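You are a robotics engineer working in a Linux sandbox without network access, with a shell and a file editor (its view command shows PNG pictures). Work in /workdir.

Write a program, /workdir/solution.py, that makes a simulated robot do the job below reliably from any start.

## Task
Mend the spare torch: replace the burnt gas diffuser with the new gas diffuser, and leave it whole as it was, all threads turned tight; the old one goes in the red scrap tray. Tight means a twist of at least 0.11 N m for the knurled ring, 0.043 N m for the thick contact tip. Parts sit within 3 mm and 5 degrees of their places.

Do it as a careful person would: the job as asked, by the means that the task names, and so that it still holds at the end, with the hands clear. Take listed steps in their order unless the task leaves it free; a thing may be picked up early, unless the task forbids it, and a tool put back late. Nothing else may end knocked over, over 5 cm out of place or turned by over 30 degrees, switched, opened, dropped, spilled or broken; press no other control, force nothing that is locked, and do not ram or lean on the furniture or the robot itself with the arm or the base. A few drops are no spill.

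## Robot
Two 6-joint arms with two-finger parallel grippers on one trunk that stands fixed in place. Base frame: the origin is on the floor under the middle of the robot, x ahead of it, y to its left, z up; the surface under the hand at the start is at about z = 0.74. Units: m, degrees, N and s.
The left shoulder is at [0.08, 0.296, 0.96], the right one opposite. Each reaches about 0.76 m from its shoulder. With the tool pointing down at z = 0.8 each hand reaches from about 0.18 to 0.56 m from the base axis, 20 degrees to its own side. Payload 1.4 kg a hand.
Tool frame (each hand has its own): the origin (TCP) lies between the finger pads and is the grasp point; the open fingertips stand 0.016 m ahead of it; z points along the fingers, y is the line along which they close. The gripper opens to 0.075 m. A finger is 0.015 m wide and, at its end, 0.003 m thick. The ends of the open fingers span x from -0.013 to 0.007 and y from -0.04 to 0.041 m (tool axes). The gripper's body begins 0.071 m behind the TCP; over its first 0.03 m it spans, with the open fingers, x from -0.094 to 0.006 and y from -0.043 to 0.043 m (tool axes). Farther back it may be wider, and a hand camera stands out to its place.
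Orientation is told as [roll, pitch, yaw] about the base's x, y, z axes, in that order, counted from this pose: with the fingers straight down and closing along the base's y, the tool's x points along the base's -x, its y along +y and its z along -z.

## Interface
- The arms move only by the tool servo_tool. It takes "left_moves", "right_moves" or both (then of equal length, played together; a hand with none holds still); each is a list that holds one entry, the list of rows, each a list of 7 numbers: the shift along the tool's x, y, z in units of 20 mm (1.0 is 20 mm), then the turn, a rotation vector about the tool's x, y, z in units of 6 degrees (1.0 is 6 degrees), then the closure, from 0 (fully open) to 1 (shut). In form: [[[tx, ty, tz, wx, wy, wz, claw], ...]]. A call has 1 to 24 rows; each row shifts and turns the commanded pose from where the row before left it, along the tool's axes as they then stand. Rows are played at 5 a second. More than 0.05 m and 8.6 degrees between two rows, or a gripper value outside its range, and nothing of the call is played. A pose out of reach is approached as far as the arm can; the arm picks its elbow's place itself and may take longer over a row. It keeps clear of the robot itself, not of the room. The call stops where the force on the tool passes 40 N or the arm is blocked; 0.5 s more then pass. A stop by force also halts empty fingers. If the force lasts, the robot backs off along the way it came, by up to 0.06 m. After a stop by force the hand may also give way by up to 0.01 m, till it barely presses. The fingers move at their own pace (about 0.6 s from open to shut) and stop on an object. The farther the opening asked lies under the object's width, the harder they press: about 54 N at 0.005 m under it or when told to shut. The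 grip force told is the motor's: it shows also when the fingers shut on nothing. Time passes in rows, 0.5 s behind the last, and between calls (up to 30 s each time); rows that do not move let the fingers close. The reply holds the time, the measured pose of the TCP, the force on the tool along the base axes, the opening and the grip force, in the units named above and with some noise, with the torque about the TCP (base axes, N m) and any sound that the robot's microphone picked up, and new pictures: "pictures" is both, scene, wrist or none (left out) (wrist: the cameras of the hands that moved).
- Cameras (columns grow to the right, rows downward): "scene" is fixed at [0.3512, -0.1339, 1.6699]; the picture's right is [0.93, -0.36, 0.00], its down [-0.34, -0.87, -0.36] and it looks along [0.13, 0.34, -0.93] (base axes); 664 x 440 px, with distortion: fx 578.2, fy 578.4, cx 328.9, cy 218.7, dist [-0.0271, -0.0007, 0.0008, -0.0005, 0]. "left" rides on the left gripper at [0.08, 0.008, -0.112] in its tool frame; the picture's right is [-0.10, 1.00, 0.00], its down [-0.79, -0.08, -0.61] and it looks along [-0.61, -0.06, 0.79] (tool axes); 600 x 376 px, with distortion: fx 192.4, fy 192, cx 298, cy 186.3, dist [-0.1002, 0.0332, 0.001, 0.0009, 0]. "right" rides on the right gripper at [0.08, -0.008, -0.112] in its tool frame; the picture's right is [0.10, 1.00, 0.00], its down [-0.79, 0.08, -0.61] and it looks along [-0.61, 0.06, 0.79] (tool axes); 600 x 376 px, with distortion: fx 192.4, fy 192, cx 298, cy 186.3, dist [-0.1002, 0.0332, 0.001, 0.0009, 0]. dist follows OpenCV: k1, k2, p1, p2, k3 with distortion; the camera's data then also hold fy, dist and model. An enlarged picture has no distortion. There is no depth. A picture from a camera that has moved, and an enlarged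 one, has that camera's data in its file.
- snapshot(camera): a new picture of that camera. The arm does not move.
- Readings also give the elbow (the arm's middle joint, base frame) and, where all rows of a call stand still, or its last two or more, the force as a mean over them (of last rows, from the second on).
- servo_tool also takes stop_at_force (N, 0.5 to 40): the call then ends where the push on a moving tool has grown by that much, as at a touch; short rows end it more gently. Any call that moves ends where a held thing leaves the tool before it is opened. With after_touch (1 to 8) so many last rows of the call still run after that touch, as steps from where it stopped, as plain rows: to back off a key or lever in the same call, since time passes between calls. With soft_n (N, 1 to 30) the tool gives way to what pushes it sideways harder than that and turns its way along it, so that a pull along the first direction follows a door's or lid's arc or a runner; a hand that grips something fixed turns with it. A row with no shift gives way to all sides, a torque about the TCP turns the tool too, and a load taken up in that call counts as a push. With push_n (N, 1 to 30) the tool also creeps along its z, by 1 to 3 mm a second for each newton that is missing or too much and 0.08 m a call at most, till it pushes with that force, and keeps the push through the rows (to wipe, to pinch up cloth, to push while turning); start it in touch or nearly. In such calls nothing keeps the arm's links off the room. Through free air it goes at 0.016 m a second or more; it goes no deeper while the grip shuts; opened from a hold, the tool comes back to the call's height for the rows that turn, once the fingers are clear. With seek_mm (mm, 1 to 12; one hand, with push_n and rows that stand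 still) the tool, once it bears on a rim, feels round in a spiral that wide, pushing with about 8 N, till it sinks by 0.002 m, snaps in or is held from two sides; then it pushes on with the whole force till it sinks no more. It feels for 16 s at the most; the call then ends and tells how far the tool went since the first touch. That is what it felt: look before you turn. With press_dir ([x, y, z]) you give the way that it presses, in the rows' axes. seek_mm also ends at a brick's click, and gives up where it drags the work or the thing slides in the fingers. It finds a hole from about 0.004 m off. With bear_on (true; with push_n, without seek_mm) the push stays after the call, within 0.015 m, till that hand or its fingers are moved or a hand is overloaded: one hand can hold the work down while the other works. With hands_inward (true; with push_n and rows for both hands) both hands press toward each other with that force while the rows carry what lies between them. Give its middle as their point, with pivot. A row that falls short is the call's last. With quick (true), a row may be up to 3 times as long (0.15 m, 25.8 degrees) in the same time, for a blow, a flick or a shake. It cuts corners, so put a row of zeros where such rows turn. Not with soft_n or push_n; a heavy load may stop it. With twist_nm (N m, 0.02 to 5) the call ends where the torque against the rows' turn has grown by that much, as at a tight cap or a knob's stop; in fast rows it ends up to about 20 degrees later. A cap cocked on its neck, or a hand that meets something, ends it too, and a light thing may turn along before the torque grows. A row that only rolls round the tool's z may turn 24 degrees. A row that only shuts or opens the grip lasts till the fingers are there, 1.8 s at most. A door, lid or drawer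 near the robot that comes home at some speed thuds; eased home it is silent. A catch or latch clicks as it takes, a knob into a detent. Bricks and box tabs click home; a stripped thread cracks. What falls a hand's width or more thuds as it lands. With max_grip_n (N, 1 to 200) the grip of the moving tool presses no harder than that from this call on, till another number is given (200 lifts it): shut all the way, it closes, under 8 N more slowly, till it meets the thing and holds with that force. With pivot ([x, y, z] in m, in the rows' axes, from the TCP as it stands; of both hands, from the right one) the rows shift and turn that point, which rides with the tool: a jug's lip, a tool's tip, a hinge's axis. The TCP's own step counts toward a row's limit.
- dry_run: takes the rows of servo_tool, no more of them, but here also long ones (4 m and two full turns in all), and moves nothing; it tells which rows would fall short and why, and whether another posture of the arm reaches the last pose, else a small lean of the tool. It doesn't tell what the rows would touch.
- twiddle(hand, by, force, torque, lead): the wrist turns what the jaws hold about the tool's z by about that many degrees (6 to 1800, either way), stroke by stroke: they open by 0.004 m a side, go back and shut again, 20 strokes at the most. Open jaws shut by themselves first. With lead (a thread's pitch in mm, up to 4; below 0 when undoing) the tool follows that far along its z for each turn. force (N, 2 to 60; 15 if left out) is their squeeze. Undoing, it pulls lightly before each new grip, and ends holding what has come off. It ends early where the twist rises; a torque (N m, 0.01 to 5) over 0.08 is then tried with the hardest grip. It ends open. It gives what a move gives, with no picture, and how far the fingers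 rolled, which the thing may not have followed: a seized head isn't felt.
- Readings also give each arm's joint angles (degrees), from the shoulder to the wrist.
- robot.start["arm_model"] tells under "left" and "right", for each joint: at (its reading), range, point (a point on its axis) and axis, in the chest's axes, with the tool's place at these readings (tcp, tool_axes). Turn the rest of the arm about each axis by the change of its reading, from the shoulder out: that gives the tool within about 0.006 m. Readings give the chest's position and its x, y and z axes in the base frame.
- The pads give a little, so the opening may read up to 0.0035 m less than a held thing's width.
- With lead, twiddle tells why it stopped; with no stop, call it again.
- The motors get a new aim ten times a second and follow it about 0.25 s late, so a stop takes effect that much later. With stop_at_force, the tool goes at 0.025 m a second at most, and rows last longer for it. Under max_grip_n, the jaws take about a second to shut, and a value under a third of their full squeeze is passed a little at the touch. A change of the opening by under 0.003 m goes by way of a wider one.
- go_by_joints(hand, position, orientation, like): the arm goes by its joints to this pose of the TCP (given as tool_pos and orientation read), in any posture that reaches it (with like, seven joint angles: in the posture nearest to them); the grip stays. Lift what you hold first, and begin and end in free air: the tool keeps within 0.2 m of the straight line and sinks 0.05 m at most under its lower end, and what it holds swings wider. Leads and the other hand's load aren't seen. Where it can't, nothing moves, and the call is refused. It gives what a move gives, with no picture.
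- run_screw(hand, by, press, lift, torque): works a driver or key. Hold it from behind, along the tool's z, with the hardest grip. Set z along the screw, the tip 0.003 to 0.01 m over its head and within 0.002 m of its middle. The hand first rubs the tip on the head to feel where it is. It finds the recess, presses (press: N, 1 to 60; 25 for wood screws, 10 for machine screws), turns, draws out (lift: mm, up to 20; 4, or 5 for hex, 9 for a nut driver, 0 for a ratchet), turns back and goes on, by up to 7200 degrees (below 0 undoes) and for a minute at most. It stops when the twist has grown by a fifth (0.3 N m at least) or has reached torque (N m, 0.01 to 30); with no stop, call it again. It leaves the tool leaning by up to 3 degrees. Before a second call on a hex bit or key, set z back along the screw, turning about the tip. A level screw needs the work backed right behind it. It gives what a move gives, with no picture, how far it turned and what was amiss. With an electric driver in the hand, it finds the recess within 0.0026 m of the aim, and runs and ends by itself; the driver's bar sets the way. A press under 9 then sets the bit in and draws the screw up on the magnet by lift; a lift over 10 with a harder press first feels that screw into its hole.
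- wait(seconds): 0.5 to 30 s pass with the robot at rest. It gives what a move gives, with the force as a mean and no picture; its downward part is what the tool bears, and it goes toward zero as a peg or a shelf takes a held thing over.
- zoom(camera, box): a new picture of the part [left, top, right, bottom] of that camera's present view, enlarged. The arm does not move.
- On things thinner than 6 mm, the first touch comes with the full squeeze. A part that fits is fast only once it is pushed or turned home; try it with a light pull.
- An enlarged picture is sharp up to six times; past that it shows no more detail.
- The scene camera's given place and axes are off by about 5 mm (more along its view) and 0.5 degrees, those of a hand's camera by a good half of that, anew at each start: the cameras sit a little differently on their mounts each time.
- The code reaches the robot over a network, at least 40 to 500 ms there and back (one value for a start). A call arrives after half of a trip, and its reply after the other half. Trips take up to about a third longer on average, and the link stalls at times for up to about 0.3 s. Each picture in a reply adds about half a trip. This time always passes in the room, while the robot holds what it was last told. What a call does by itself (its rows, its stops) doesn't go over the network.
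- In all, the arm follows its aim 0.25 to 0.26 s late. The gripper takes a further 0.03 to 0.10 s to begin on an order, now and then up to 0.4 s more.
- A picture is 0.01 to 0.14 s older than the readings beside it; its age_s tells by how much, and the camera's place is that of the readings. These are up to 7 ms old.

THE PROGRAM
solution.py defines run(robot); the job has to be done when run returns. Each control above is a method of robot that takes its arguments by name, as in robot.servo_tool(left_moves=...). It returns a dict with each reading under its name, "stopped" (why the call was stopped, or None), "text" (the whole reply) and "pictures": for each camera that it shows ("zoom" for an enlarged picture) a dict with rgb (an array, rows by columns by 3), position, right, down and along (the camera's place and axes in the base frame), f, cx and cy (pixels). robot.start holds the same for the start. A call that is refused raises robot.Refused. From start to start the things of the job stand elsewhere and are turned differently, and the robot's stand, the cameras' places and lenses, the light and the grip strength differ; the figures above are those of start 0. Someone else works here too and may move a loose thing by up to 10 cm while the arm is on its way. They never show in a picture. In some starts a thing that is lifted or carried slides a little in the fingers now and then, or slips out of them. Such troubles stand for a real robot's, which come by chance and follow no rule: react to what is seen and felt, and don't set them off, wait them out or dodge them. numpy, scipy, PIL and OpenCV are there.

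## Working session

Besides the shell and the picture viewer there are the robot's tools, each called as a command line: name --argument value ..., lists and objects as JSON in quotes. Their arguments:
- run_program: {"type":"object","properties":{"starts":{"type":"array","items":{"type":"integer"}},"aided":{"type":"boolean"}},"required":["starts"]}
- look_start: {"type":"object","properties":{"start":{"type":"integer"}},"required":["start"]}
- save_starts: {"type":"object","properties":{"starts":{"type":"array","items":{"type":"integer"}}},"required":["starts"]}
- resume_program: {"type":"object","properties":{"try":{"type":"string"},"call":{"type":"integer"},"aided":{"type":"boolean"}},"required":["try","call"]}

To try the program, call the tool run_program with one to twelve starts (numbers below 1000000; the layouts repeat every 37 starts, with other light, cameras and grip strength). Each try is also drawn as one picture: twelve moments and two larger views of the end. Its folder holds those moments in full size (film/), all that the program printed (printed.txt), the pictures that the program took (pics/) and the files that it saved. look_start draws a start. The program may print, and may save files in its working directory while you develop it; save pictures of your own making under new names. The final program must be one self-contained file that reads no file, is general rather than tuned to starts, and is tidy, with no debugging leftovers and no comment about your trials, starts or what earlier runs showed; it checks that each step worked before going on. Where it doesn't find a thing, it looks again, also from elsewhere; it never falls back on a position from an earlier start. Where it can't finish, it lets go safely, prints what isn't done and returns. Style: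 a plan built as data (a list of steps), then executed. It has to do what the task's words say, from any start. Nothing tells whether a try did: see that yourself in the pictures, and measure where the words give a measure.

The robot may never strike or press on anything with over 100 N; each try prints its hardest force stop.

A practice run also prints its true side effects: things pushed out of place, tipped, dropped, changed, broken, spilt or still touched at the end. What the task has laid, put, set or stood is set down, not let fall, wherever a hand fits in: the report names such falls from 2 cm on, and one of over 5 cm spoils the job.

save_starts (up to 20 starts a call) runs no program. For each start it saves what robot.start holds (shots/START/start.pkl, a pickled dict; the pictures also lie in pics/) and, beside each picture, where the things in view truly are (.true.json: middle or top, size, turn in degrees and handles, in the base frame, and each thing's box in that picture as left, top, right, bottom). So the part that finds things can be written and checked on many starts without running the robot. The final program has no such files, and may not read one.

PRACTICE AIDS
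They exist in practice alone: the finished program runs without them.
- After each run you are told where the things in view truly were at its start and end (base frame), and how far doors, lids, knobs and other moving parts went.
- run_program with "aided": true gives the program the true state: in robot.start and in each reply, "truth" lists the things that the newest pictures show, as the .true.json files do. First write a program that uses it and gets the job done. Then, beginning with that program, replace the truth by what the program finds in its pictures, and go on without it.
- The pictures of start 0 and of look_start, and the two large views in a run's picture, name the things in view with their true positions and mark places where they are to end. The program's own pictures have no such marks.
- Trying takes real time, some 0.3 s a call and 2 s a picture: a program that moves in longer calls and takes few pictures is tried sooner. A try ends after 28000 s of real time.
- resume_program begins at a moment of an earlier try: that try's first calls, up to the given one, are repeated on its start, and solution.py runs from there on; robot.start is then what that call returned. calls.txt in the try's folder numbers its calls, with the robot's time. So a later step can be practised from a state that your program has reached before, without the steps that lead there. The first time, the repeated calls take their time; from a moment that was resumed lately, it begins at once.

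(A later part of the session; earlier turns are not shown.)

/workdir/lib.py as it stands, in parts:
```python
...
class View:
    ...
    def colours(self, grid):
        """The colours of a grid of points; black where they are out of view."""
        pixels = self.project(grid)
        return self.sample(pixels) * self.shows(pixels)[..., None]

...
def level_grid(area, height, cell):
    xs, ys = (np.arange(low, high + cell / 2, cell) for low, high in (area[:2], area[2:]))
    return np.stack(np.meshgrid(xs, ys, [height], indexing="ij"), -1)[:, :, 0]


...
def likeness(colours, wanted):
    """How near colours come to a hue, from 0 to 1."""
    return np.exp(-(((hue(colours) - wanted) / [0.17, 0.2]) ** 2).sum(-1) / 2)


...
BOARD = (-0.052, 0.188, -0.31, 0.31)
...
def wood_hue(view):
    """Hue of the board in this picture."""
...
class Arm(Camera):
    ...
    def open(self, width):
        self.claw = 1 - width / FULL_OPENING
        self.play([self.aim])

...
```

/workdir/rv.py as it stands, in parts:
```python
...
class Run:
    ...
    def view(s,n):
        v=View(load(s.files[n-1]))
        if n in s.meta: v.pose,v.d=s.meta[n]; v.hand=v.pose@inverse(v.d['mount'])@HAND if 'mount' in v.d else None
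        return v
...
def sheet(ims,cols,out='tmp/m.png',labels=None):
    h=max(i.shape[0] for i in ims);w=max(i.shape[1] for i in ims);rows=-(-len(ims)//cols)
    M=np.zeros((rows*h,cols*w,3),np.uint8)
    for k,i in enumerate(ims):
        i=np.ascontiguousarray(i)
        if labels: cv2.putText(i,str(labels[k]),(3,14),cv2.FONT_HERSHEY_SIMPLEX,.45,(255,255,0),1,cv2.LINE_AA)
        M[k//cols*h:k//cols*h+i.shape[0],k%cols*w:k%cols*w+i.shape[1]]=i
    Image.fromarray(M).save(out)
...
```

```bash
cd /workdir && cat src/f_job.py; cat src/dev.py; cat build.py; cat tmp/bright2.py
```

```text
# ---------------------------------------------------------------- the job

BOARD_BLOCKS = [Block(0.068, 0, 0.12, 0.31, 0), Block(0.01, 0, 0.055, 0.07, PLATE_TOP)]
HOLDER = Block(*HOLE[:2], 0.018, 0.018, HOLE[2])
PEGS = [Block(-0.015, 0.204, 0.005, 0.005, 0.02), Block(-0.016, -0.123, 0.005, 0.005, 0.02)]
POSTER = Block(0.37, 0, 0.1, 0.25, 0.3)
RESTS = {NOZZLE: (-0.11, 0.26), RING: (-0.10, 0.08)}
LOOKOUTS = np.array([(-0.02, 0.17, 0.17), (-0.2, 0.1, 0.17), (-0.2, 0.38, 0.17), (-0.02, -0.17, 0.17),
                     (-0.2, -0.2, 0.17)])
ATTEMPT_TURNS = (0, 0, 40, -40, 70, -70, 20, -20)


class Job:
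    """The state of the work: each part is on the torch, loose on the bench or in a hand."""

    def __init__(self, robot):
        self.robot, self.mishaps = robot, (Trouble, robot.Refused, ValueError, cv2.error)
        self.hands = [Hand(robot, "left"), Hand(robot, "right")]
        self.overview = self.tray = self.fallen = None
        self.mounted, self.loose, self.scrapped = {NOZZLE, TIP, RING, BURNT}, {}, False

    @property
    def main(self):
        """The hand that works at the torch."""
        return self.hands[0]

    @property
    def stem(self):
        top = max([STEM_TOP] + [part.seat + part.height for part in self.mounted])
        return Block(*self.main.plate[:2], 0.015, 0.015, top)

    @property
    def neck(self):
        x, y, yaw = self.main.plate
        return Block(*carry(pose([x, y, 0], yaw), (0.085, 0, 0))[:2], 0.07, 0.03, 0.055, yaw)

    @property
    def things(self):
        """What stands on the board and the table, as blocks."""
        parts = [Block(x, y, part.radius, part.radius, z + part.height) for part, (x, y, z) in self.loose.items()]
        return [self.stem, self.neck, HOLDER, *PEGS, POSTER, self.tray, *parts]

    @property
    def blocks(self):
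        return BOARD_BLOCKS + self.things

    @property
    def cruise(self):
        """A height above everything on the bench."""
        return self.stem.top + 0.018

    def place_of(self, part):
        return self.main.on_torch(part) if part in self.mounted else self.loose[part]

    def free_place(self, near):
        """A place on the table with room around it."""
        grid = level_grid((-0.2, -0.09, -0.3, 0.3), TABLE, 0.01)
        grid = grid[distances(grid, self.things) > 0.06]
        return grid[np.linalg.norm(grid[:, :2] - near[:2], axis=1).argmin()]

    def before(self, hands):
        """A free place in easy reach of some hands."""
        return self.free_place(np.mean([hand.shoulder for hand in hands], 0) + [0.3, 0, 0])

    def rest_of(self, part):
        if part in RESTS:
            return self.free_place(np.multiply(RESTS[part], [1, np.sign(self.main.shoulder[1])]))
        return HOLE if part is TIP else self.before(self.hands)

    # -- looking

    def views(self, near):
        """Pictures of the bench: by the fixed camera, then by the hands' cameras from ever farther places."""
        self.stand_clear()
        if self.overview is None:
            self.overview = Overview(self.robot)
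            for hand in self.hands:
                hand.base = inverse(self.overview.bench)
            self.hands.sort(key=lambda hand: np.linalg.norm(hand.shoulder))
        view = self.overview.whole_view()
        plate = self.overview.find_plate(view)
        for hand in self.hands:
            hand.expect(plate)
        yield self.overview, view
        for place in sorted(LOOKOUTS, key=lambda place: np.linalg.norm(place - near)):
            hand = min(self.hands, key=lambda hand: np.linalg.norm(hand.shoulder - place))
            hand.grip, hand.turn = leaning(-25), 0.0
            yield hand, self.go(hand, hand.drawn_in(place, 0.36))

    def finds(self, part, camera, view):
        """Looks closely where a part was last and wherever a view suggests it, and notes its place."""
        last = [self.loose[part]] if part in self.loose else []
        seat = self.main.on_torch(part)
        if last and np.hypot(*(last[0] - seat)[:2]) < 0.03 and camera.sees_on_stem(part, seat):
            del self.loose[part]
            self.mounted.add(part)
            return True
        earlier = self.overview.first_view if last and camera is self.overview else None
        standing, lying = (likely_places(view, part, TABLE_AREA if last else WORK_AREA, heights, earlier)
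                           for heights in ((0.2 * part.height, 0.8 * part.height), (part.radius, part.radius)))
        for place in last + standing[:1] + lying[:3] + standing[1:]:
            middle = camera.make_out(part, place)
            if middle is not None and distances(middle[:3, 3], [self.stem, self.neck]) > part.radius * middle[2, 2]:
                self.loose[part], self.fallen = floor_under(middle[:3, 3]), middle if middle[2, 2] < 0.9 else None
                return True
        return False

    # -- taking and putting

    def go(self, hand, place):
        """Takes the foot of what a hand holds or aims at to a place, with the other hand out of the way."""
        for other in self.hands:
            if other is not hand:
                other.park()
        if not hand.calibrated:
            hand.calibrate()
        hand.travel(hand.holding(place), self.cruise)
        return hand.locate()

    def take(self, hand, part, grip, turn):
        """Grips a part where it stands."""
        hand.grip, hand.turn = grip, turn
        place = self.place_of(part)
        clear = UP * (max(place[2] + part.height, STEM_TOP * (part in self.mounted)) + 0.012 - part.hold)
        self.go(hand, place * [1, 1, 0] + clear)
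        hand.open(part.width + GAPE)
        place = self.place_of(part) if part in self.mounted else hand.spot(part, place, 0.008)
        if place is None or (part in self.mounted and not hand.sees_on_stem(part, place)):
            raise Trouble("the %s is not where it was" % part.name)
        hand.settle(hand.holding(place * [1, 1, 0] + clear), (2.5, 2.5, 4), 2)
        hand.move(hand.holding(place + 0.002 * UP), stride=0.008)
        hand.approach(place)
        hand.grasp(part, place)

    def lift(self, hand):
        """Draws what the hand grips straight up, until it is free."""
        part = hand.part
        self.mounted.discard(part)
        place = self.loose.pop(part, None)
        hand.slide(hand.on_stem(self.cruise) if place is None else place + 0.018 * UP)
        hand.locate()
        hand.inspect()

    def fetch(self, part, goal, hands):
        """Has one of some hands hold a part free, with a grip that will serve at a goal."""
        if part.turns:
            self.unscrew(part)
        for hand in hands:
            if hand.part is part:
                return hand
        for hand in [self.main] if part in self.mounted else hands:
            places = [self.place_of(part), goal] + [hand.on_stem(STEM_TOP)] * (part in self.mounted)
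            merit, grip = hand.best_grip(part, places, self.blocks)
            hand.note("fetch", hand.name, part.name, merit, angles(grip))  # dev
            if merit > -2:
                self.take(hand, part, grip, hand.best_turn(part, grip, places[0], self.blocks)[1])
                self.lift(hand)
                return hand
        between = self.before(self.hands)
        if np.linalg.norm(goal - between) < 0.05 or np.linalg.norm(self.place_of(part) - between) < 0.05:
            raise Trouble("no hand can get at the %s" % part.name)
        self.put(part, between)
        return self.fetch(part, goal, hands)

    def carry(self, part, goal, hands):
        """Brings a part over a goal. Returns the hand, and what it sees from there."""
        hand = self.fetch(part, goal, hands)
        hand.turn = hand.best_turn(part, hand.grip, goal, self.blocks)[1]
        view = self.go(hand, goal + 0.016 * UP)
        hand.inspect()
        return hand, view

    def leave(self, hand):
        """Lets the part go and lifts the hand off it."""
        hand.feel()
        part, place = hand.part, hand.foot
        hand.release()
        if part not in self.mounted:
            self.loose[part] = floor_under(place)
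        hand.move(hand.holding(place + UP * (part.height - part.hold + 0.008)), stride=0.008)
        hand.locate()

    def put(self, part, place):
        hand, _ = self.carry(part, place, self.hands)
        if place is HOLE:
            hand.enter(HOLE, 0.001)
        hand.set_down(floor_under(place))
        if place is HOLE and hand.foot[2] > floor_under(place)[2] + 0.003:
            raise Trouble("the %s does not go down into its holder" % part.name)
        self.leave(hand)
        seen = hand.spot(part, self.loose[part], 0.008)
        if seen is None:
            raise Trouble("the %s does not stand where it was put" % part.name)
        self.loose[part] = seen

    def put_in_tray(self, part):
        for _ in range(3):
            aimed = np.array([self.tray.x, self.tray.y, self.tray.top])
            hand, view = self.carry(part, aimed, self.hands)
            tray = find_tray(view)
            hand.note("tray", tray and np.array(tray) * [1e3, 1e3, 1e3, 1e3, 1e3, 1])  # dev
            if tray is None:
                break
            self.tray = tray
            if np.hypot(*(aimed[:2] - tray[:2])) < 0.018:
                hand.set_down(floor_under(aimed) + 0.003 * UP)
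                self.leave(hand)
                return
        raise Trouble("the tray is not where it was")

    # -- after trouble

    def let_go(self):
        """Empties the hands after some trouble: what they carry is set down, and what is in its thread stays."""
        for hand in self.hands:
            part = hand.part
            if part is None:
                continue
            hand.reset_aim()
            if hand.holds and part not in self.mounted and not hand.in_thread:
                try:
                    self.set_aside(part)
                except Trouble:
                    if hand.holds:
                        hand.lay_down()
            if hand.part:
                if part not in self.mounted:
                    self.loose[part] = floor_under(hand.foot)
                hand.release()

    def pick_up(self, part):
        """Grips the fallen part across its middle. Returns the hand, and whether the top is on its camera's side."""
        middle = self.fallen
        hand = max(self.hands, key=lambda hand: hand.best_straddle(part, middle, self.blocks)[0] + 4 * hand.calibrated)
        for sure in (False, True):
            merit, hand.grip, hand.turn, handy = hand.best_straddle(part, middle, self.blocks)
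            hand.note("straddle", hand.name, merit, angles(hand.grip), hand.turn, handy)  # dev
            if merit < -15 or middle[2, 2] > 0.9:
                break
            above = middle[:3, 3] + UP * (part.radius + 0.02)
            self.go(hand, above)
            hand.open(part.width + GAPE)
            if sure:
                hand.settle(hand.holding(above), (2.5, 2.5, 4), 2)
                hand.set_down(floor_under(above) + 0.002 * UP)
                hand.pinch(part)
                del self.loose[part]
                return hand, handy
            middle = hand.make_out(part, floor_under(above))
            if middle is None:
                break
        raise Trouble("the fallen %s is not to be had" % part.name)

    def stand_up(self, part):
        """Lays the fallen part on a free place, grips it again with the hand leaning far toward its top,
        and tips it onto its foot. One that lies the wrong way round for this is only turned about."""
        hand, handy = self.pick_up(part)
        place = self.before([hand])
        hand.turn = hand.best_turn(part, leaning(30), place, self.blocks)[1] if handy else SWEEP - 5
        self.go(hand, place + 0.016 * UP)
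        hand.set_down(place + 0.002 * UP)
        if handy:
            place = floor_under(hand.foot)
            hand.release()
            self.loose[part], hand.grip = place, leaning(30)
            lying = pose(place, angles(hand.hand)[0]) @ pose([part.height / 2, 0, part.radius], 0, -90)
            beside = place + 0.007 * (part is TIP) * lying[:3, 2]
            hand.move(shifted(hand.hand, 0.007 * UP), hand.holding(beside + 0.008 * UP), swing=4)
            hand.set_down(beside + 0.003 * UP)
            hand.pinch(part)
            del self.loose[part]
            hand.grip = inverse(hand.hand) @ lying @ pose([0, 0, 0], 0, 18 * (part.height < 3 * part.radius))
            hand.tell("regripped", show(hand.grip))  # dev
            if part is TIP:
                return self.put(part, HOLE)
            hand.turn = hand.best_turn(part, hand.grip, place, self.blocks)[1]
            self.go(hand, place + 0.016 * UP)
            hand.set_down(place + 0.002 * UP)
        return self.leave(hand)

    def recover(self, part):
        """Looks around, and stands the part up again if it has fallen over."""
        for _ in range(4):
            self.survey(part)
            if self.fallen is None:
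                return
            self.stand_up(part)
        raise Trouble("the %s does not stand" % part.name)

    # -- the steps

    def survey(self, part):
        tray, found, self.scrapped, self.fallen = None, part in self.mounted, False, None
        for camera, view in self.views(self.loose.get(part, HOLE)):
            seen = find_tray(view)
            if seen and BURNT in self.loose and holds_scrap(view, seen):
                self.scrapped = True
            tray = tray or seen
            found = found or (part is BURNT and self.scrapped) or self.finds(part, camera, view)
            if tray and found:
                self.main.note("tray", np.array(tray) * [1e3, 1e3, 1e3, 1e3, 1e3, 1], self.scrapped)  # dev
                self.tray = tray
                return
        raise Trouble("the %s is nowhere to be seen" % ("red tray" if found else part.name))

    def set_aside(self, part):
        if part not in self.loose:
            self.put(part, self.rest_of(part))

    def unscrew(self, part):
        if part in self.mounted:
            if self.main.part is not part:
                self.take(self.main, part, pose(-part.hold * UP), -SWEEP)
            self.main.unscrew()
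            self.lift(self.main)

    def scrap(self, part):
        if not self.scrapped:
            self.put_in_tray(part)
        self.survey(part)
        if not self.scrapped:
            raise Trouble("the %s is not in the tray" % part.name)

    def fit(self, part):
        hand = self.fetch(part, self.main.on_stem(STEM_TOP), [self.main])
        hand.turn = 0
        self.go(hand, hand.on_stem(self.cruise))
        if not hand.sees_plate:
            raise Trouble("the torch is not where it was")
        hand.inspect()
        for height, play in part.ledges:
            hand.enter(hand.on_stem(height), play)
        snapped = part is NOZZLE and hand.press_home()
        if part is not NOZZLE:
            hand.set_down(hand.on_stem(part.seat + PITCH * part.turns))
        if part.turns:
            hand.start_thread()
        hand.feel()
        self.mounted.add(part)
        if not part.turns:
            self.leave(hand)
            seen = hand.spot(part, self.place_of(part), 0.0008, 0.004)
            if seen is None or not (snapped or abs(seen[2] - part.seat) < 0.0028):
                raise Trouble("the %s does not sit on its seat" % part.name)

    def tighten(self, part):
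        if part not in self.mounted:
            self.fit(part)
        if self.main.part is not part:
            self.take(self.main, part, pose(-part.hold * UP), SWEEP)
        if not self.main.tighten():
            self.unscrew(part)
            raise Trouble("the %s does not run true on its thread" % part.name)
        self.leave(self.main)

    def stand_clear(self, _=None):
        for hand in self.hands:
            hand.park()

    def calm_down(self):
        """Empties the hands and takes them away, as far as that can be done."""
        for action in (self.let_go, self.let_go, self.stand_clear, self.stand_clear):
            try:
                action()
            except self.mishaps as trouble:
                note("TROUBLE", traceback.format_exc()[-400:])  # dev
                print("Could not take the hands clear yet: %s." % trouble)

    def does(self, step):
        """Does a step; after any trouble it empties the hands, looks around and begins anew from another side."""
        for attempt, turn in enumerate(ATTEMPT_TURNS):
            for hand in self.hands:
                hand.favoured = turn
            try:
                if attempt:
                    self.recover(step.part)
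                step.action(self, step.part)
                return True
            except self.mishaps as trouble:
                note("TROUBLE", traceback.format_exc()[-400:])  # dev
                print("Could not %s yet: %s." % (step.words, trouble))
                self.calm_down()
        return False


Step = namedtuple("Step", "words action part")

PLAN = [
    Step("find the torch, the tray and the new diffuser", Job.survey, NEW),
    Step("pull the nozzle off", Job.set_aside, NOZZLE),
    Step("unscrew the contact tip", Job.unscrew, TIP),
    Step("stand the contact tip in its holder", Job.set_aside, TIP),
    Step("unscrew the knurled ring", Job.unscrew, RING),
    Step("set the knurled ring aside", Job.set_aside, RING),
    Step("put the burnt diffuser in the scrap tray", Job.scrap, BURNT),
    Step("slide the new diffuser on", Job.fit, NEW),
    Step("start the knurled ring on its thread", Job.fit, RING),
    Step("tighten the knurled ring", Job.tighten, RING),
    Step("start the contact tip in its thread", Job.fit, TIP),
    Step("tighten the contact tip", Job.tighten, TIP),
    Step("press the nozzle on", Job.fit, NOZZLE),
    Step("see that the burnt diffuser is still in the tray", Job.scrap, BURNT),
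    Step("take the hands clear", Job.stand_clear, NOZZLE),
]


def run(robot):
    job = Job(robot)
    job, first = restore(BLOB) if "BLOB" in globals() else (job, 0)  # dev
    for number, step in enumerate(PLAN):
        if number < first: continue  # dev
        checkpoint("s%d" % number, (job, number))  # dev
        note("STEP", number, step.words)  # dev
        if "HOOK" in globals(): HOOK(job, number)  # dev
        if not job.does(step):
            print("Not done: %s." % "; ".join(step.words for step in PLAN[number:]))
            return
    print("The torch is mended.")

# ---- dev harness
import pickle, traceback, time
np.set_printoptions(precision=2, suppress=True, linewidth=220)
DBG = open('dbg.txt', 'w')
class Log:
    def __init__(s, robot):
        s.r = robot; s.start = robot.start; s.Refused = robot.Refused; s.log = [('start', {}, s.strip(robot.start))]; s.t = 0; s.npic = 0
    def strip(s, r):
        d = dict(r); d['pictures'] = {c: {k: v for k, v in p.items() if k != 'rgb'} for c, p in r.get('pictures', {}).items()}; return d
    def __getattr__(s, n):
        f = getattr(s.r, n)
        def g(**k):
            r = f(**k); s.log.append((n, k, s.strip(r))); s.t = r.get('time_s', s.t); s.npic += len(r.get('pictures', {}))
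            odd = [l for l in r['text'].split('\n') if not l.startswith(('left_', 'right_', 'chest', 'time_s', 'left joints allow', 'right joints allow', 'taken', 'stops so far')) and 'times; it has' not in l]
            if odd or r['stopped']: note('!!', n, r['stopped'], odd)
            return r
        return g
LOG = None; VIEWS = []
def fmt(a):
    if isinstance(a, (float, np.floating)): return '%.3g' % a if abs(a) < 100 else '%.0f' % a
    return ' '.join(str(a).split()).replace('[ ', '[')
def note(*a): print('#%d p%d %.0fs' % (len(LOG.log) - 1, LOG.npic, LOG.t), *map(fmt, a), file=DBG, flush=True)
Camera.note = staticmethod(note)
_pic = Camera.picture
def _picture(self, box):
    v = _pic(self, box); VIEWS.append((LOG.npic, v, dict(side=self.name, mount=self.mount, joints=self.joints, aim=self.aim, opening=self.opening, plate=self.plate.copy(), guess=v.pose.copy(), grip=self.grip) if self.name != 'scene' else {}))
    if len(VIEWS) > 6 and VIEWS[-7][2]: VIEWS[-7][1].rgb = None
    return v
Camera.picture = _picture
def wr(arm):
    r=arm.reply;s=arm.name;return np.array(r.get(s+'_mean force',r[s+'_contact_force'])).round(1),r[s+'_ft_torque'][2],r[s+'_gripper_width']*1e3,r[s+'_finger_force']
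Arm.tell = lambda self, *a: note(*a, show(self.hand), 'foot', self.foot * 1e3, *wr(self))
def show(at): return np.r_[at[:3, 3] * 1e3, angles(at)].round(1)
class _P(pickle.Pickler):
    def persistent_id(s, o):
        if isinstance(o, Log): return 'robot'
        if isinstance(o, np.ndarray) and o.size > 1e5: return 'cls:None' if o is not s.keep else 'jpg:' + cv2.imencode('.jpg', np.uint8(o), [1, 92])[1].tobytes().hex()
        if isinstance(o, Part): return 'cls:' + [k for k, v in globals().items() if v is o][0]
        if isinstance(o, type) and globals().get(o.__name__) is o: return 'cls:' + o.__name__
        if callable(o) and getattr(o, '__globals__', None) is globals() and not hasattr(o, '__self__'): return 'cls:' + o.__qualname__
class _U(pickle.Unpickler):
    def persistent_load(s, i): return LOG if i == 'robot' else np.float32(cv2.imdecode(np.frombuffer(bytes.fromhex(i[4:]), np.uint8), 1)) if i[:3] == 'jpg' else eval(i[4:])
def checkpoint(name, state):
    with open('ck_%s.pkl' % name, 'wb') as f: p = _P(f); p.keep = state[0].overview and state[0].overview.first_view.rgb; p.dump(state)
    note('CHECKPOINT', name, 'call', getattr(LOG.r, '_n', None))
def restore(blob):
    import io, base64, zlib
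    return _U(io.BytesIO(zlib.decompress(base64.b64decode(blob)))).load()
def harness(main):
    def run(robot):
        global LOG
        LOG = Log(robot)
        try: main(LOG)
        except Exception as e: print(traceback.format_exc(), file=DBG); print('EXC', repr(e))
        finally:
            pickle.dump(LOG.log, open('log.pkl', 'wb')); pickle.dump([(n, v.pose, d) for n, v, d in VIEWS], open('views.pkl', 'wb')); note('cpu', time.process_time()); DBG.flush()
    return run
"""build.py final | dev [experiment.py] [checkpoint.pkl]"""
import sys,glob,re,base64,zlib
src=''.join(open(f).read() for f in sorted(glob.glob('src/[a-z]_*.py')))
if sys.argv[1]=='final':
    src=''.join(l for l in src.splitlines(True) if not l.rstrip().endswith('# dev')).rstrip()+'\n'
    src=re.sub(r'\n+(# -{20,})',r'\n\n\n\1',src)
    open('solution.py','w').write(src)
else:
    open('lib.py','w').write(src+'\nnp.set_printoptions(precision=2,suppress=True,linewidth=220)\ndef note(*a): pass\nCamera.note=staticmethod(note)\n')
    if sys.argv[1]=='lib': sys.exit()
    src+=open('src/dev.py').read()
    if len(sys.argv)>3: src+='\nBLOB=%r\n'%base64.b64encode(zlib.compress(open(sys.argv[3],'rb').read())).decode()
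    src+=open(sys.argv[2]).read() if len(sys.argv)>2 and sys.argv[2]!='-' else '\nmain=run\n'
    open('solution.py','w').write(src+'\nrun=harness(main)\n')
import sys;sys.path.insert(0,'/workdir')
from rv import *
import re
def wood(im):
    c=im.reshape(-1,3)[::5].astype(float);c=c[(likeness(c,WOOD)>.3)&(c[:,1]>25)]
    return np.percentile(c[:,1],85).round() if len(c)>200 else -1
seen={}
for d in glob.glob('runs/*_start*')+glob.glob('shots/*'):
    n=int(re.findall(r'\d+',d)[-1])
    if n in seen: continue
    fs=[glob.glob(d+'/pics/000_%s.png'%c) for c in ('scene','left','right')]
    if all(fs): seen[n]=[wood(np.array(Image.open(f[0]).convert('RGB'))) for f in fs]
print(len(seen))
for k,c in enumerate(('scene','left','right')):
    v=sorted((int(x[k]),n) for n,x in seen.items());print(c,v[:10],v[len(v)//2],v[-5:])
```

```bash
cd /workdir && cat src/d_arm.py; cat rv.py; ls runs/034_start31 runs/034_start31/pics | head -60
```

```text
# ---------------------------------------------------------------- the arm

JOINTS = [0, 1, 3, 4, 5, 6]
SHOULDER, ELBOW, WRIST, ROLL = 1, 2, 3, 5
FULL_OPENING = 0.075

# The hand frame sits between the fingertips, with z pointing at the wrist's pitch joint. Upright,
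# the hand can spin a part about z while the stiff-running shoulder and elbow stand still.
HAND = frame(rotation([0, 180 + 9.9, 0]), [0.001, 0, 0.016])

GIVE = np.array([0.34, 0.06, 0.03, 0.05, 0.14, 0.07])   # share of a lag that the gears add to it
DRAG = np.array([0.55, 1.6, 0.8, 1.1, 1.0, 0.85])       # usual lag by friction
LEAN = np.array([0.0, -0.25, -0.2, 0.0, 0.0, 0.0])      # usual lag by weight
DELAY = np.array([0.03, 0.03, 0.03, 0.08, 0.14, 0.2])   # seconds that a joint trails its aim
JUMP = np.array([0.35, 0.55, 0.55, 0.9, 0.7, 0.6])      # a joint that breaks loose goes this far
SCATTER = np.array([0.1, 0.16, 0.2, 0.1, 0.08, 0.15])   # and stops at least this far off

# The errors of the arm's readings: joint offsets, sag, passing joint errors, the twist of the
# bench frame, and the plate's x, y and yaw on the board.
OFFSET, SAG, PASSING, BENCH, PLATE_AT = slice(0, 6), slice(6, 12), slice(12, 18), slice(18, 24), slice(24, 27)
ERROR_MEAN = np.r_[np.zeros(6), 0, 1.5, 0, 4, 10, 0, np.zeros(6), 0, 0, 0.005, 0, -1, 0, np.zeros(3)]
ERROR_SIZE = np.r_[0.7, 1, 1, 2, 2, 4, 0.01, 1.5, 1.5, 3, 3, 0.5, 0.06, 0.04, 0.04, 0.1, 0.1, 0.1,
                   0.012, 0.012, 0.005, 0.4, 0.6, 0.7, 0.002, 0.002, 1]

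WIDE = (70 / 600, 0.0, 530 / 600, 288 / 376)
FINGERTIPS = (215 / 600, 120 / 376, 385 / 600, 226 / 376)


def read_tool(reply, side):
    roll, pitch, yaw = reply[side + "_orientation"]
    return pose(reply[side + "_tool_pos"], yaw, pitch, roll) @ np.diag([-1.0, 1, -1, 1])


class Chain:
    """An arm's nominal kinematics in the base frame."""

    def __init__(self, start, side):
        model = start["arm_model"][side]
        self.home, self.limits, self.points, self.axes = (
            np.array(model[key], float)[JOINTS] for key in ("at", "range", "point", "axis"))
        self.chest = frame(np.array(start["chest axes"]).T, start["chest position"])
        u, _, vt = np.linalg.svd(np.array(model["tool_axes"]).T)
        self.tip = frame(u @ vt, model["tcp"])

    def forward(self, joints):
        """The tool's pose, and each joint's axis and a point on it."""
        at, axes, points = self.chest, [], []
        for axis, point, by in zip(self.axes, self.points, joints - self.home):
            axes.append(at[:3, :3] @ axis)
            points.append(carry(at, point))
            turn = rotation(axis * by)
            at = at @ frame(turn, point - turn @ point)
        return at @ self.tip, np.array(axes), np.array(points)

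    def levers(self, joints, point=(0, 0, 0)):
        """The twist of a point of the tool for one degree of each joint."""
        tool, axes, points = self.forward(joints)
        return np.c_[np.radians(np.cross(axes, carry(tool, point) - points)), axes].T

    def joints_for(self, tool, joints):
        scale = np.array([300, 300, 300, 1, 1, 1])
        for _ in range(8):
            lever = self.levers(joints) * scale[:, None]
            miss = gap(self.forward(joints)[0], tool) * scale
            joints = joints + np.linalg.solve(lever.T @ lever + 1e-5 * np.eye(6), lever.T @ miss).clip(-20, 20)
        return joints


class Friction:
    """Learns how far each joint comes to rest behind its aim, by angle and direction."""

    def __init__(self):
        self.stops = [[] for _ in JOINTS]

    def note(self, joint, angle, direction, lag):
        surprise = np.clip(lag - LEAN[joint] - direction * DRAG[joint], -1.5, 1.5)
        self.stops[joint] = self.stops[joint][-79:] + [(angle, direction, surprise)]

    def lag(self, joints, directions):
        """Expected lags for rows of joint angles; direction 0 is the middle of the dead band."""
        joints, directions = np.atleast_2d(joints), np.atleast_2d(directions)
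        lags = LEAN + directions * DRAG
        for j, stops in enumerate(self.stops):
            if stops:
                angle, direction, surprise = np.array(stops).T

                def kinship(a, d):
                    near = np.exp(-((a[:, None] - angle) / 4) ** 2 / 2)
                    return 0.04 + 0.04 * near + d[:, None] * direction * (0.06 + 0.01 * near)

                noise = np.diag(0.004 + 0.001 * np.arange(len(stops))[::-1])
                lags[:, j] += kinship(joints[:, j], directions[:, j]) @ np.linalg.solve(
                    kinship(angle, direction) + noise, surprise)
        return np.where(directions, lags, lags.clip(LEAN - 0.4, LEAN + 0.4))


class Arm(Camera):
    """One soft arm, steered by its joints and placed by what its camera sees of the board."""

    def __init__(self, robot, side):
        super().__init__(robot, side)
        self.chain, self.friction = Chain(robot.start, side), Friction()
        self.limits = self.chain.limits + [[3, -3], [3, -3], [20, -3], [2, -2], [3, -3], [4, -4]]
        self.errors, self.doubt = ERROR_MEAN.copy(), np.diag(ERROR_SIZE ** 2)
        self.told_mount = self.mount = inverse(read_tool(robot.start, side)) @ self.lens.told
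        self.aim = self.joints = self.last_seen = self.chain.home
        self.base, self.reply, self.claw = np.eye(4), robot.start, 0.0
        self.calibrated = self.sees_plate = False

    # -- where the hand is

    def tool_at(self, joints, errors=None):
        errors = self.errors if errors is None else errors
        weight = -np.degrees(self.chain.levers(joints, (-0.03, 0, -0.12))[2])
        true = joints + errors[OFFSET] + errors[SAG] * weight + errors[PASSING]
        return nudged(np.eye(4), errors[BENCH]) @ self.base @ self.chain.forward(true)[0]

    def hand_at(self, joints):
        return self.tool_at(joints) @ HAND

    def levers(self, joints):
        lever = self.chain.levers(joints, HAND[:3, 3])
        return np.vstack([self.base[:3, :3] @ lever[:3], self.base[:3, :3] @ lever[3:]])

    @property
    def hand(self):
        return self.hand_at(self.joints)

    @property
    def eye(self):
        return self.tool_at(self.joints) @ self.mount

    @property
    def shoulder(self):
        return carry(self.base @ self.chain.chest, self.chain.points[0])

    @property
    def opening(self):
        return self.reply[self.name + "_gripper_width"]

    @property
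    def plate(self):
        return self.errors[PLATE_AT]

    def heading(self, place):
        """The yaw that points from the shoulder at a place; there the wrist's roll is centred."""
        x, y = (place - self.shoulder)[:2]
        return np.degrees(np.arctan2(y, x)) + self.errors[ROLL]

    def solve(self, goal, joints=None, free=range(6)):
        """Joint angles for a pose of the hand, and how far they miss it (mm and degrees together)."""
        joints, free = np.array(self.joints if joints is None else joints), list(free)
        low, high = np.minimum(self.limits[:, 0], joints), np.maximum(self.limits[:, 1], joints)
        scale = np.array([1e3, 1e3, 1e3, 0.5, 0.5, 0.5])
        for _ in range(30):
            miss = gap(self.hand_at(joints), goal) * scale
            lever = self.levers(joints)[:, free] * scale[:, None]
            before = joints.copy()
            step = np.linalg.solve(lever.T @ lever + 1e-3 * np.eye(len(free)), lever.T @ miss)
            joints[free] += step / max(1, abs(step).max() / 20)
            joints = joints.clip(low, high)
            if abs(joints - before).max() < 0.01:
                break
        return joints, np.linalg.norm(gap(self.hand_at(joints), goal) * scale)

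    # -- talking to the robot

    def hear(self, reply):
        """Takes in a reply: the joints are a blend of their own readings and the tool's."""
        self.reply = reply
        read = np.array(reply[self.name + "_joint angles"])[JOINTS]
        scale = np.array([1e4, 1e4, 1e4, 30, 30, 30])
        lever = self.chain.levers(read) * scale[:, None]
        miss = gap(self.chain.forward(read)[0], read_tool(reply, self.name)) * scale
        read = read + np.linalg.solve(lever.T @ lever + 900 * np.eye(6), lever.T @ miss)
        self.joints = read - GIVE * np.clip(self.aim - read, -1.2 * DRAG, 1.2 * DRAG)

    def jump(self, tool):
        """Sends the tool to a pose in the base frame, which also makes its aim known exactly."""
        yaw, pitch, roll = angles(tool @ np.diag([-1.0, 1, -1, 1]))
        reply = self.robot.go_by_joints(hand=self.name, position=tool[:3, 3].tolist(),
                                        orientation=[float(roll), float(pitch), float(yaw)],
                                        like=self.reply[self.name + "_joint angles"])
        self.aim = self.chain.joints_for(tool, np.array(reply[self.name + "_joint angles"])[JOINTS])
        self.hear(reply)

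    def slack(self):
        """The middle of each joint's dead band: aimed there, the hand pushes on nothing."""
        return self.joints + self.friction.lag(self.joints, np.zeros(6))[0]

    def reset_aim(self):
        self.jump(self.chain.forward(self.slack())[0])

    def play(self, aims, **options):
        """Plays a list of aims for the joints, five a second."""
        aims = [aim for a, b in zip([self.aim, *aims], aims)
                for aim in np.linspace(a, b, int(abs(b - a).sum() / 24) + 2)[1:]]
        rows, at = [], self.chain.forward(self.aim)[0]
        for aim in aims:
            goal = self.chain.forward(aim)[0]
            twist = gap(np.eye(4), inverse(at) @ goal)
            rows.append([*twist[:3] / 0.02, *twist[3:] / 6, self.claw])
            at = goal
        for first in range(0, len(rows), 24):
            part = np.array(rows[first:first + 24]).round(9)
            quick = np.linalg.norm(part[:, :3], axis=1).max() > 2.45 or np.linalg.norm(part[:, 3:6], axis=1).max() > 1.4
            reply = self.robot.servo_tool(**{self.name + "_moves": [part.tolist()]}, **options,
                                          **({"quick": True} if quick else {}))
            self.aim = np.array(aims[first + len(part) - 1])
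            self.hear(reply)
            if reply["stopped"] or "out of reach" in reply["text"]:
                short = abs(self.aim - self.joints).max() > 5
                self.reset_aim()
                if reply["stopped"] or short:
                    raise Trouble("a move ended early (%s)" % (reply["stopped"] or "out of reach"))

    def open(self, width):
        self.claw = 1 - width / FULL_OPENING
        self.play([self.aim])

    def shut(self, force):
        self.claw = 1.0
        self.play([self.aim] * 3, max_grip_n=force)

    # -- moving

    def rest(self):
        self.play([self.slack()])

    def follow(self, path, free=True, hold=2, extra=0.0):
        """Leads the joints along a path, with each aim set ahead by what friction and delay will take."""
        path = np.array(path)
        steps = np.diff(np.vstack([self.joints, path]), axis=0)
        directions, way, turned_at = np.zeros_like(path), np.zeros(6), self.joints.copy()
        for k, joints in enumerate(path):
            ahead = path[min(k + 1, len(path) - 1)]
            onward = np.where((ahead - joints) * steps[k] > 0, ahead, joints)
            way = np.where(abs(onward - turned_at) > 0.35 * JUMP, np.sign(onward - turned_at), way)
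            turned_at = np.where((joints - turned_at) * way > 0, joints, turned_at)
            directions[k] = way
        times = 0.2 * np.arange(len(path))
        early = np.transpose([np.interp(times + delay, times, joint) for delay, joint in zip(DELAY, path.T)])
        aims = early + self.friction.lag(path, directions) + extra
        self.play([*aims, *[aims[-1]] * hold])
        last_run = (steps * np.cumprod((directions == way)[::-1], axis=0)[::-1]).sum(0)
        for j in np.flatnonzero(free & (way * last_run > 0.9 * JUMP)):
            self.friction.note(j, self.joints[j], way[j], self.aim[j] - self.joints[j])

    def line(self, goal, joints=None, stride=0.02, swing=8.0, free=range(6)):
        """A path of joint angles that takes the hand straight to a pose, and its worst miss."""
        joints = self.joints if joints is None else joints
        start, end = (np.r_[at[:3, 3], angles(at)] for at in (self.hand_at(joints), goal))
        length = max(np.linalg.norm((end - start)[:3]) / stride, np.linalg.norm((end - start)[3:]) / swing)
        pace = np.r_[0.5, np.ones(int(length)), 0.5, 0.2] if length > 0.5 else np.ones(2)
        path, worst = [], 0.0
        for share in np.cumsum(pace) / pace.sum():
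            values = start + share * (end - start)
            joints, miss = self.solve(pose(values[:3], *values[3:]), joints, free)
            path.append(joints)
            worst = max(worst, miss)
        return path, worst

    def move(self, *goals, stride=0.02, swing=8.0, free=True):
        path = []
        for goal in goals:
            leg, miss = self.line(goal, path[-1] if path else None, stride, swing)
            if miss > 4:
                raise Trouble("a place is out of the %s arm's reach" % self.name)
            path += leg
        self.follow(path, free)

    def settle(self, goal, within=(0.6, 0.6, 0.8), tilt=1.0, point=(0, 0, 0), slant=(0, 0), tries=6):
        """Brings a point of the hand to where the goal pose has it, within so many mm along x, y, z.

        Joints stick and then jump, but stop at a repeatable lag. So only the few that are needed
        move, and one that has little to go first backs off. `slant` is how far the goal lies aside
        for each unit of height above it. Returns whether it got there."""
        spot = frame(origin=point)
        scale = np.diag(1 / np.r_[np.multiply(within, MM), tilt, tilt, 3.0])
        scale[:2, 2] = -np.diag(scale)[:2] * slant
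        scatter = SCATTER
        for attempt in range(tries + 1):
            miss = scale @ gap(self.hand @ spot, goal @ spot)
            if abs(miss).max() < 1 or attempt == tries:
                return abs(miss).max() < 1
            lever = self.levers(self.joints)
            lever[:3] += np.radians(np.cross(lever[3:].T, self.hand[:3, :3] @ point)).T
            lever = scale @ lever
            choices = []
            for used in itertools.product((0, 1), repeat=6):
                part = lever * used
                step = np.linalg.solve(part.T @ part + 0.02 * np.eye(6), part.T @ miss)
                left = miss - lever @ step
                cost = (left ** 2 + left ** 4).sum() + 0.2 * ((part * scatter) ** 2).sum() + 0.03 * sum(used)
                choices.append((cost + 100 * (abs(left).max() > 0.9), step))
            step = min(choices, key=lambda choice: choice[0])[1]
            short = (abs(step) > 1e-6) & (abs(step) < JUMP)
            away = np.where(np.isin(range(6), (SHOULDER, ELBOW)), np.sign(lever[2]), -np.sign(step))
            back = self.joints + short * (away * 1.2 * JUMP + step * (away * step > 0))
            end = self.joints + step
            to_go = np.linspace(1, 0, int(abs(step).max()) + 4)[1:, None] ** 2
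            self.follow([back] * (4 * short.any()) + list(end + to_go * (back - end)))
            self.note("settle", miss, step, self.joints - end)  # dev
            if abs(self.joints - end).max() > 3.5:
                raise Trouble("something is in the %s hand's way" % self.name)
            scatter = np.maximum(scatter, 0.7 * abs(self.joints - end))
            scale *= 0.96

    # -- looking

    def find_mount(self):
        self.mount = fit_fingers(self.picture(FINGERTIPS), self.told_mount, self.opening)

    def expect(self, plate):
        """Takes another camera's word for the plate's place, and allows for a board that has shifted."""
        self.errors[PLATE_AT] = plate
        self.doubt[PLATE_AT, :] = self.doubt[:, PLATE_AT] = 0
        self.doubt[PLATE_AT, PLATE_AT] = np.diag(ERROR_SIZE[PLATE_AT]) ** 2
        self.doubt[BENCH, BENCH] += np.diag([0.002, 0.002, 0, 0, 0, 0.5]) ** 2

    def locate(self):
        """Looks at the board and corrects the errors of the readings, as a Kalman filter does."""
        keep = np.ones(len(self.errors))
        keep[PASSING] = 0.8 * np.exp(-abs(self.joints - self.last_seen).sum() / 40)
        self.errors = self.errors * keep
        self.doubt = self.doubt * np.outer(keep, keep) + np.diag((1 - keep ** 2) * ERROR_SIZE ** 2)
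        self.doubt[PLATE_AT, PLATE_AT] += np.diag([0.00015, 0.00015, 0.15]) ** 2
        self.last_seen = self.joints
        view = self.picture(WIDE)
        camera = view.pose
        effect = slopes(lambda e: np.r_[gap(camera, self.tool_at(self.joints, e) @ self.mount), e[PLATE_AT]],
                        self.errors)
        spread = effect @ self.doubt @ effect.T
        sizes, ways = np.linalg.eigh(spread[3:6, 3:6])
        vague = np.sqrt(sizes[-1])
        starts = [np.zeros(3)] if vague < 1.5 else [
            ways @ (np.sqrt(sizes) * k) for k in itertools.product((-1, 0, 1), (-1, 0, 1), (-2, -1, 0, 1, 2))]
        fits = []
        for start in starts:
            view.pose = camera
            values = spread[:, 3:6] @ np.linalg.solve(spread[3:6, 3:6], start)
            fits.append(fit_outline(view, self.plate, spread, (20, 12, 6, 3, 2)[0 if vague > 0.5 else 2:], values))
        view.pose = camera
        values = max(fits, key=lambda fit: fit[2].sum())[0]
        values, covariance, counts = fit_outline(view, self.plate, spread, (3, 2), values)
        self.note("locate", counts, values * np.r_[[1e3] * 3, 1, 1, 1, 1e3, 1e3, 1], self.plate * [1e3, 1e3, 1])  # dev
        self.sees_plate = counts[1] > 22
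        if not self.calibrated and counts.sum() < 45:
            raise Trouble("the board's edges do not show in the hand's camera")
        if counts.sum() < 20:
            view.pose = camera
            return view
        gain = self.doubt @ effect.T @ np.linalg.inv(spread)
        self.errors = self.errors + gain @ values
        self.doubt = self.doubt - gain @ (spread - covariance) @ gain.T
        for _ in range(2):
            left = gap(self.tool_at(self.joints) @ self.mount, view.pose)
            self.errors = self.errors + gain @ np.r_[left, 0, 0, 0]
        return view

"""offline helpers: views of a run"""
import glob,json,pickle,numpy as np,cv2
from PIL import Image
import lib
from lib import *
def load(f):
    p=json.load(open(f[:-4]+'.json'));p['rgb']=np.array(Image.open(f).convert('RGB'));return p
class Run:
    def __init__(s,name):
        s.dir=sorted(glob.glob('runs/%s*'%name),key=len)[0]
        s.files=sorted((f for f in glob.glob(s.dir+'/pics/*.png') if '/000_' not in f),key=lambda f:int(f.split('/')[-1].split('_')[0]))
        s.log=pickle.load(open(s.dir+'/log.pkl','rb'));n=sum(len(r['pictures']) for _,_,r in s.log[1:]);s.files=s.files[len(s.files)-n:]
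        s.meta={n:(p,d) for n,p,d in pickle.load(open(s.dir+'/views.pkl','rb'))}
    def view(s,n):
        v=View(load(s.files[n-1]))
        if n in s.meta: v.pose,v.d=s.meta[n]; v.hand=v.pose@inverse(v.d['mount'])@HAND if 'mount' in v.d else None
        return v
def draw(v,pts=(),sc=1.5,col=(0,255,0),im=None,r=.7):
    if im is None: im=cv2.resize(v.rgb.clip(0,255).astype(np.uint8),None,fx=sc,fy=sc,interpolation=cv2.INTER_CUBIC)
    for p in np.reshape(pts,(-1,2)):
        if abs(p).max()<5000: cv2.circle(im,tuple(int(x) for x in ((p+.5)*sc-.5)*16),int(16*r),col,-1,cv2.LINE_AA,4)
    return im
def sheet(ims,cols,out='tmp/m.png',labels=None):
    h=max(i.shape[0] for i in ims);w=max(i.shape[1] for i in ims);rows=-(-len(ims)//cols)
    M=np.zeros((rows*h,cols*w,3),np.uint8)
    for k,i in enumerate(ims):
        i=np.ascontiguousarray(i)
        if labels: cv2.putText(i,str(labels[k]),(3,14),cv2.FONT_HERSHEY_SIMPLEX,.45,(255,255,0),1,cv2.LINE_AA)
        M[k//cols*h:k//cols*h+i.shape[0],k%cols*w:k%cols*w+i.shape[1]]=i
    Image.fromarray(M).save(out)
def gam(im,g=.7): return (255*(im/255.)**g).astype(np.uint8)
if __name__=='__main__':
    import sys
    R=Run(sys.argv[1]);cols=int(sys.argv[2]);sc=float(sys.argv[3]);ns=[int(a) for a in sys.argv[4:]]
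    sheet([gam(draw(R.view(n),sc=sc),.8) for n in ns],cols,labels=ns)
runs/034_start31:
calls.txt
film
film.png
pics
printed.txt
solution.py

runs/034_start31/pics:
000_left.json
000_left.png
000_right.json
000_right.png
000_scene.json
000_scene.png
006_zoom.json
006_zoom.png
007_zoom.json
007_zoom.png
008_zoom.json
008_zoom.png
009_zoom.json
009_zoom.png
015_zoom.json
015_zoom.png
016_zoom.json
016_zoom.png
021_zoom.json
021_zoom.png
027_zoom.json
027_zoom.png
030_zoom.json
030_zoom.png
033_zoom.json
033_zoom.png
036_zoom.json
036_zoom.png
043_zoom.json
043_zoom.png
046_zoom.json
046_zoom.png
050_zoom.json
050_zoom.png
051_zoom.json
051_zoom.png
058_zoom.json
058_zoom.png
059_zoom.json
059_zoom.png
067_zoom.json
067_zoom.png
068_zoom.json
068_zoom.png
073_zoom.json
073_zoom.png
075_zoom.json
075_zoom.png
079_zoom.json
079_zoom.png
088_zoom.json
```

```bash
cd /workdir && python3 -c "
from rv import *
fs=['runs/034_start31/pics/000_left.png','runs/034_start31/pics/000_right.png','shots/401/pics/000_left.png','shots/387/pics/000_left.png']
ims=[np.array(Image.open(f).convert('RGB')) for f in fs]
for i in ims: print(i.mean((0,1)),np.percentile(i[...,1],[50,90,99]))
sheet(ims,2,labels=fs)
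"
```

```text
[40.91 40.94 43.28] [41. 63. 78.]
[93.42 90.79 92.97] [ 95. 131. 178.]
[112.95 116.6  106.57] [117. 166. 199.]
[75.05 78.35 83.15] [ 79. 115. 137.]
```

View /workdir/tmp/m.png

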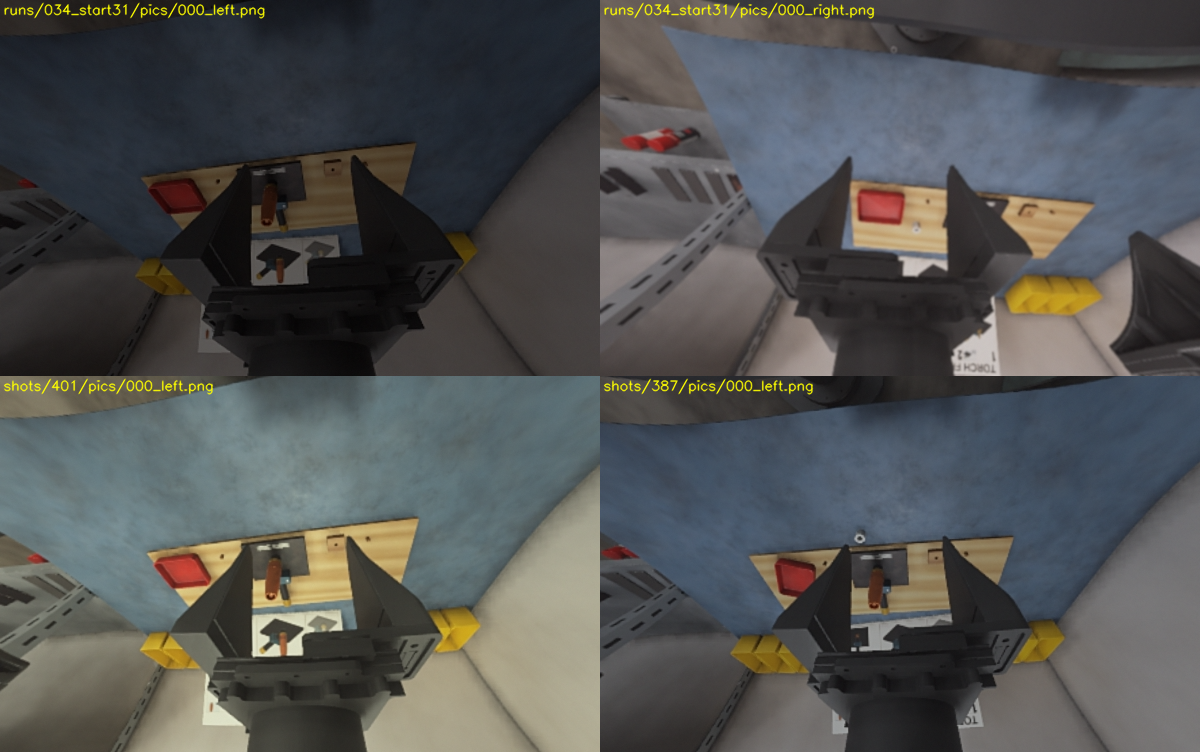

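```bash
cd /workdir && python3 build.py lib && cat > tmp/bright3.py <<'E'
import sys;sys.path.insert(0,'/workdir')
from rv import *
import re,os
rows=[]
for d in sorted(glob.glob('runs/03[0-3]_start*')+glob.glob('runs/02[5-9]_start*')):
    try: R=Run(d.split('/')[1])
    except Exception as e: continue
    if R.dir!=d: continue
    for side in ('scene','left','right'):
        ns=[n for n,(p,m) in R.meta.items() if m.get('side','scene')==side]
        if len(ns)<3: continue
        im=np.array(Image.open(d+'/pics/000_%s.png'%side).convert('RGB'))[...,1]
        out=[]
        for n in ([ns[0]] if side=='scene' else ns[1:4]):
            v=R.view(n);c=v.colours(level_grid(BOARD,0.,.01));c=c[likeness(c,wood_hue(v))>.4]
            out.append(np.percentile(c[:,1],75) if len(c)>20 else -1)
        rows.append((d[5:],side,*np.percentile(im,[50,90,97,99]),*out))
import collections
for side in ('scene','left','right'):
    r=np.array([x[2:] for x in rows if x[1]==side])
    print(side,len(r),'wood pct',np.percentile(r[:,4:],[0,10,50,90,100],axis=0).T.round())
    for k in range(4): q=r[:,4]/r[:,k];print('  ',k,np.percentile(q,[0,10,50,90,100]).round(2), np.median(r[:,k]))
E
python3 tmp/bright3.py
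```

```text
scene 64 wood pct [[140. 151. 167. 177. 184.]]
   0 [1.45 1.55 1.63 1.73 1.86] 102.0
   1 [0.78 0.79 0.85 0.94 1.  ] 193.0
   2 [0.71 0.72 0.78 0.82 0.85] 212.0
   3 [0.7  0.71 0.76 0.79 0.84] 215.0
left 64 wood pct [[142. 147. 162. 185. 212.]
 [135. 147. 167. 195. 207.]
 [138. 151. 168. 186. 215.]]
   0 [1.29 1.34 1.47 1.64 1.76] 111.5
   1 [0.86 0.91 1.   1.11 1.19] 165.0
   2 [0.81 0.84 0.91 1.03 1.08] 178.5
   3 [0.7  0.76 0.84 0.93 0.95] 199.0
right 22 wood pct [[138. 145. 161. 172. 178.]
 [126. 151. 163. 171. 174.]
 [138. 155. 163. 174. 177.]]
   0 [1.18 1.25 1.38 1.47 1.89] 117.0
   1 [0.79 0.84 0.94 1.01 1.23] 164.0
   2 [0.71 0.75 0.82 0.86 1.04] 198.02999999999884
   3 [0.61 0.65 0.74 0.8  0.92] 212.0
```

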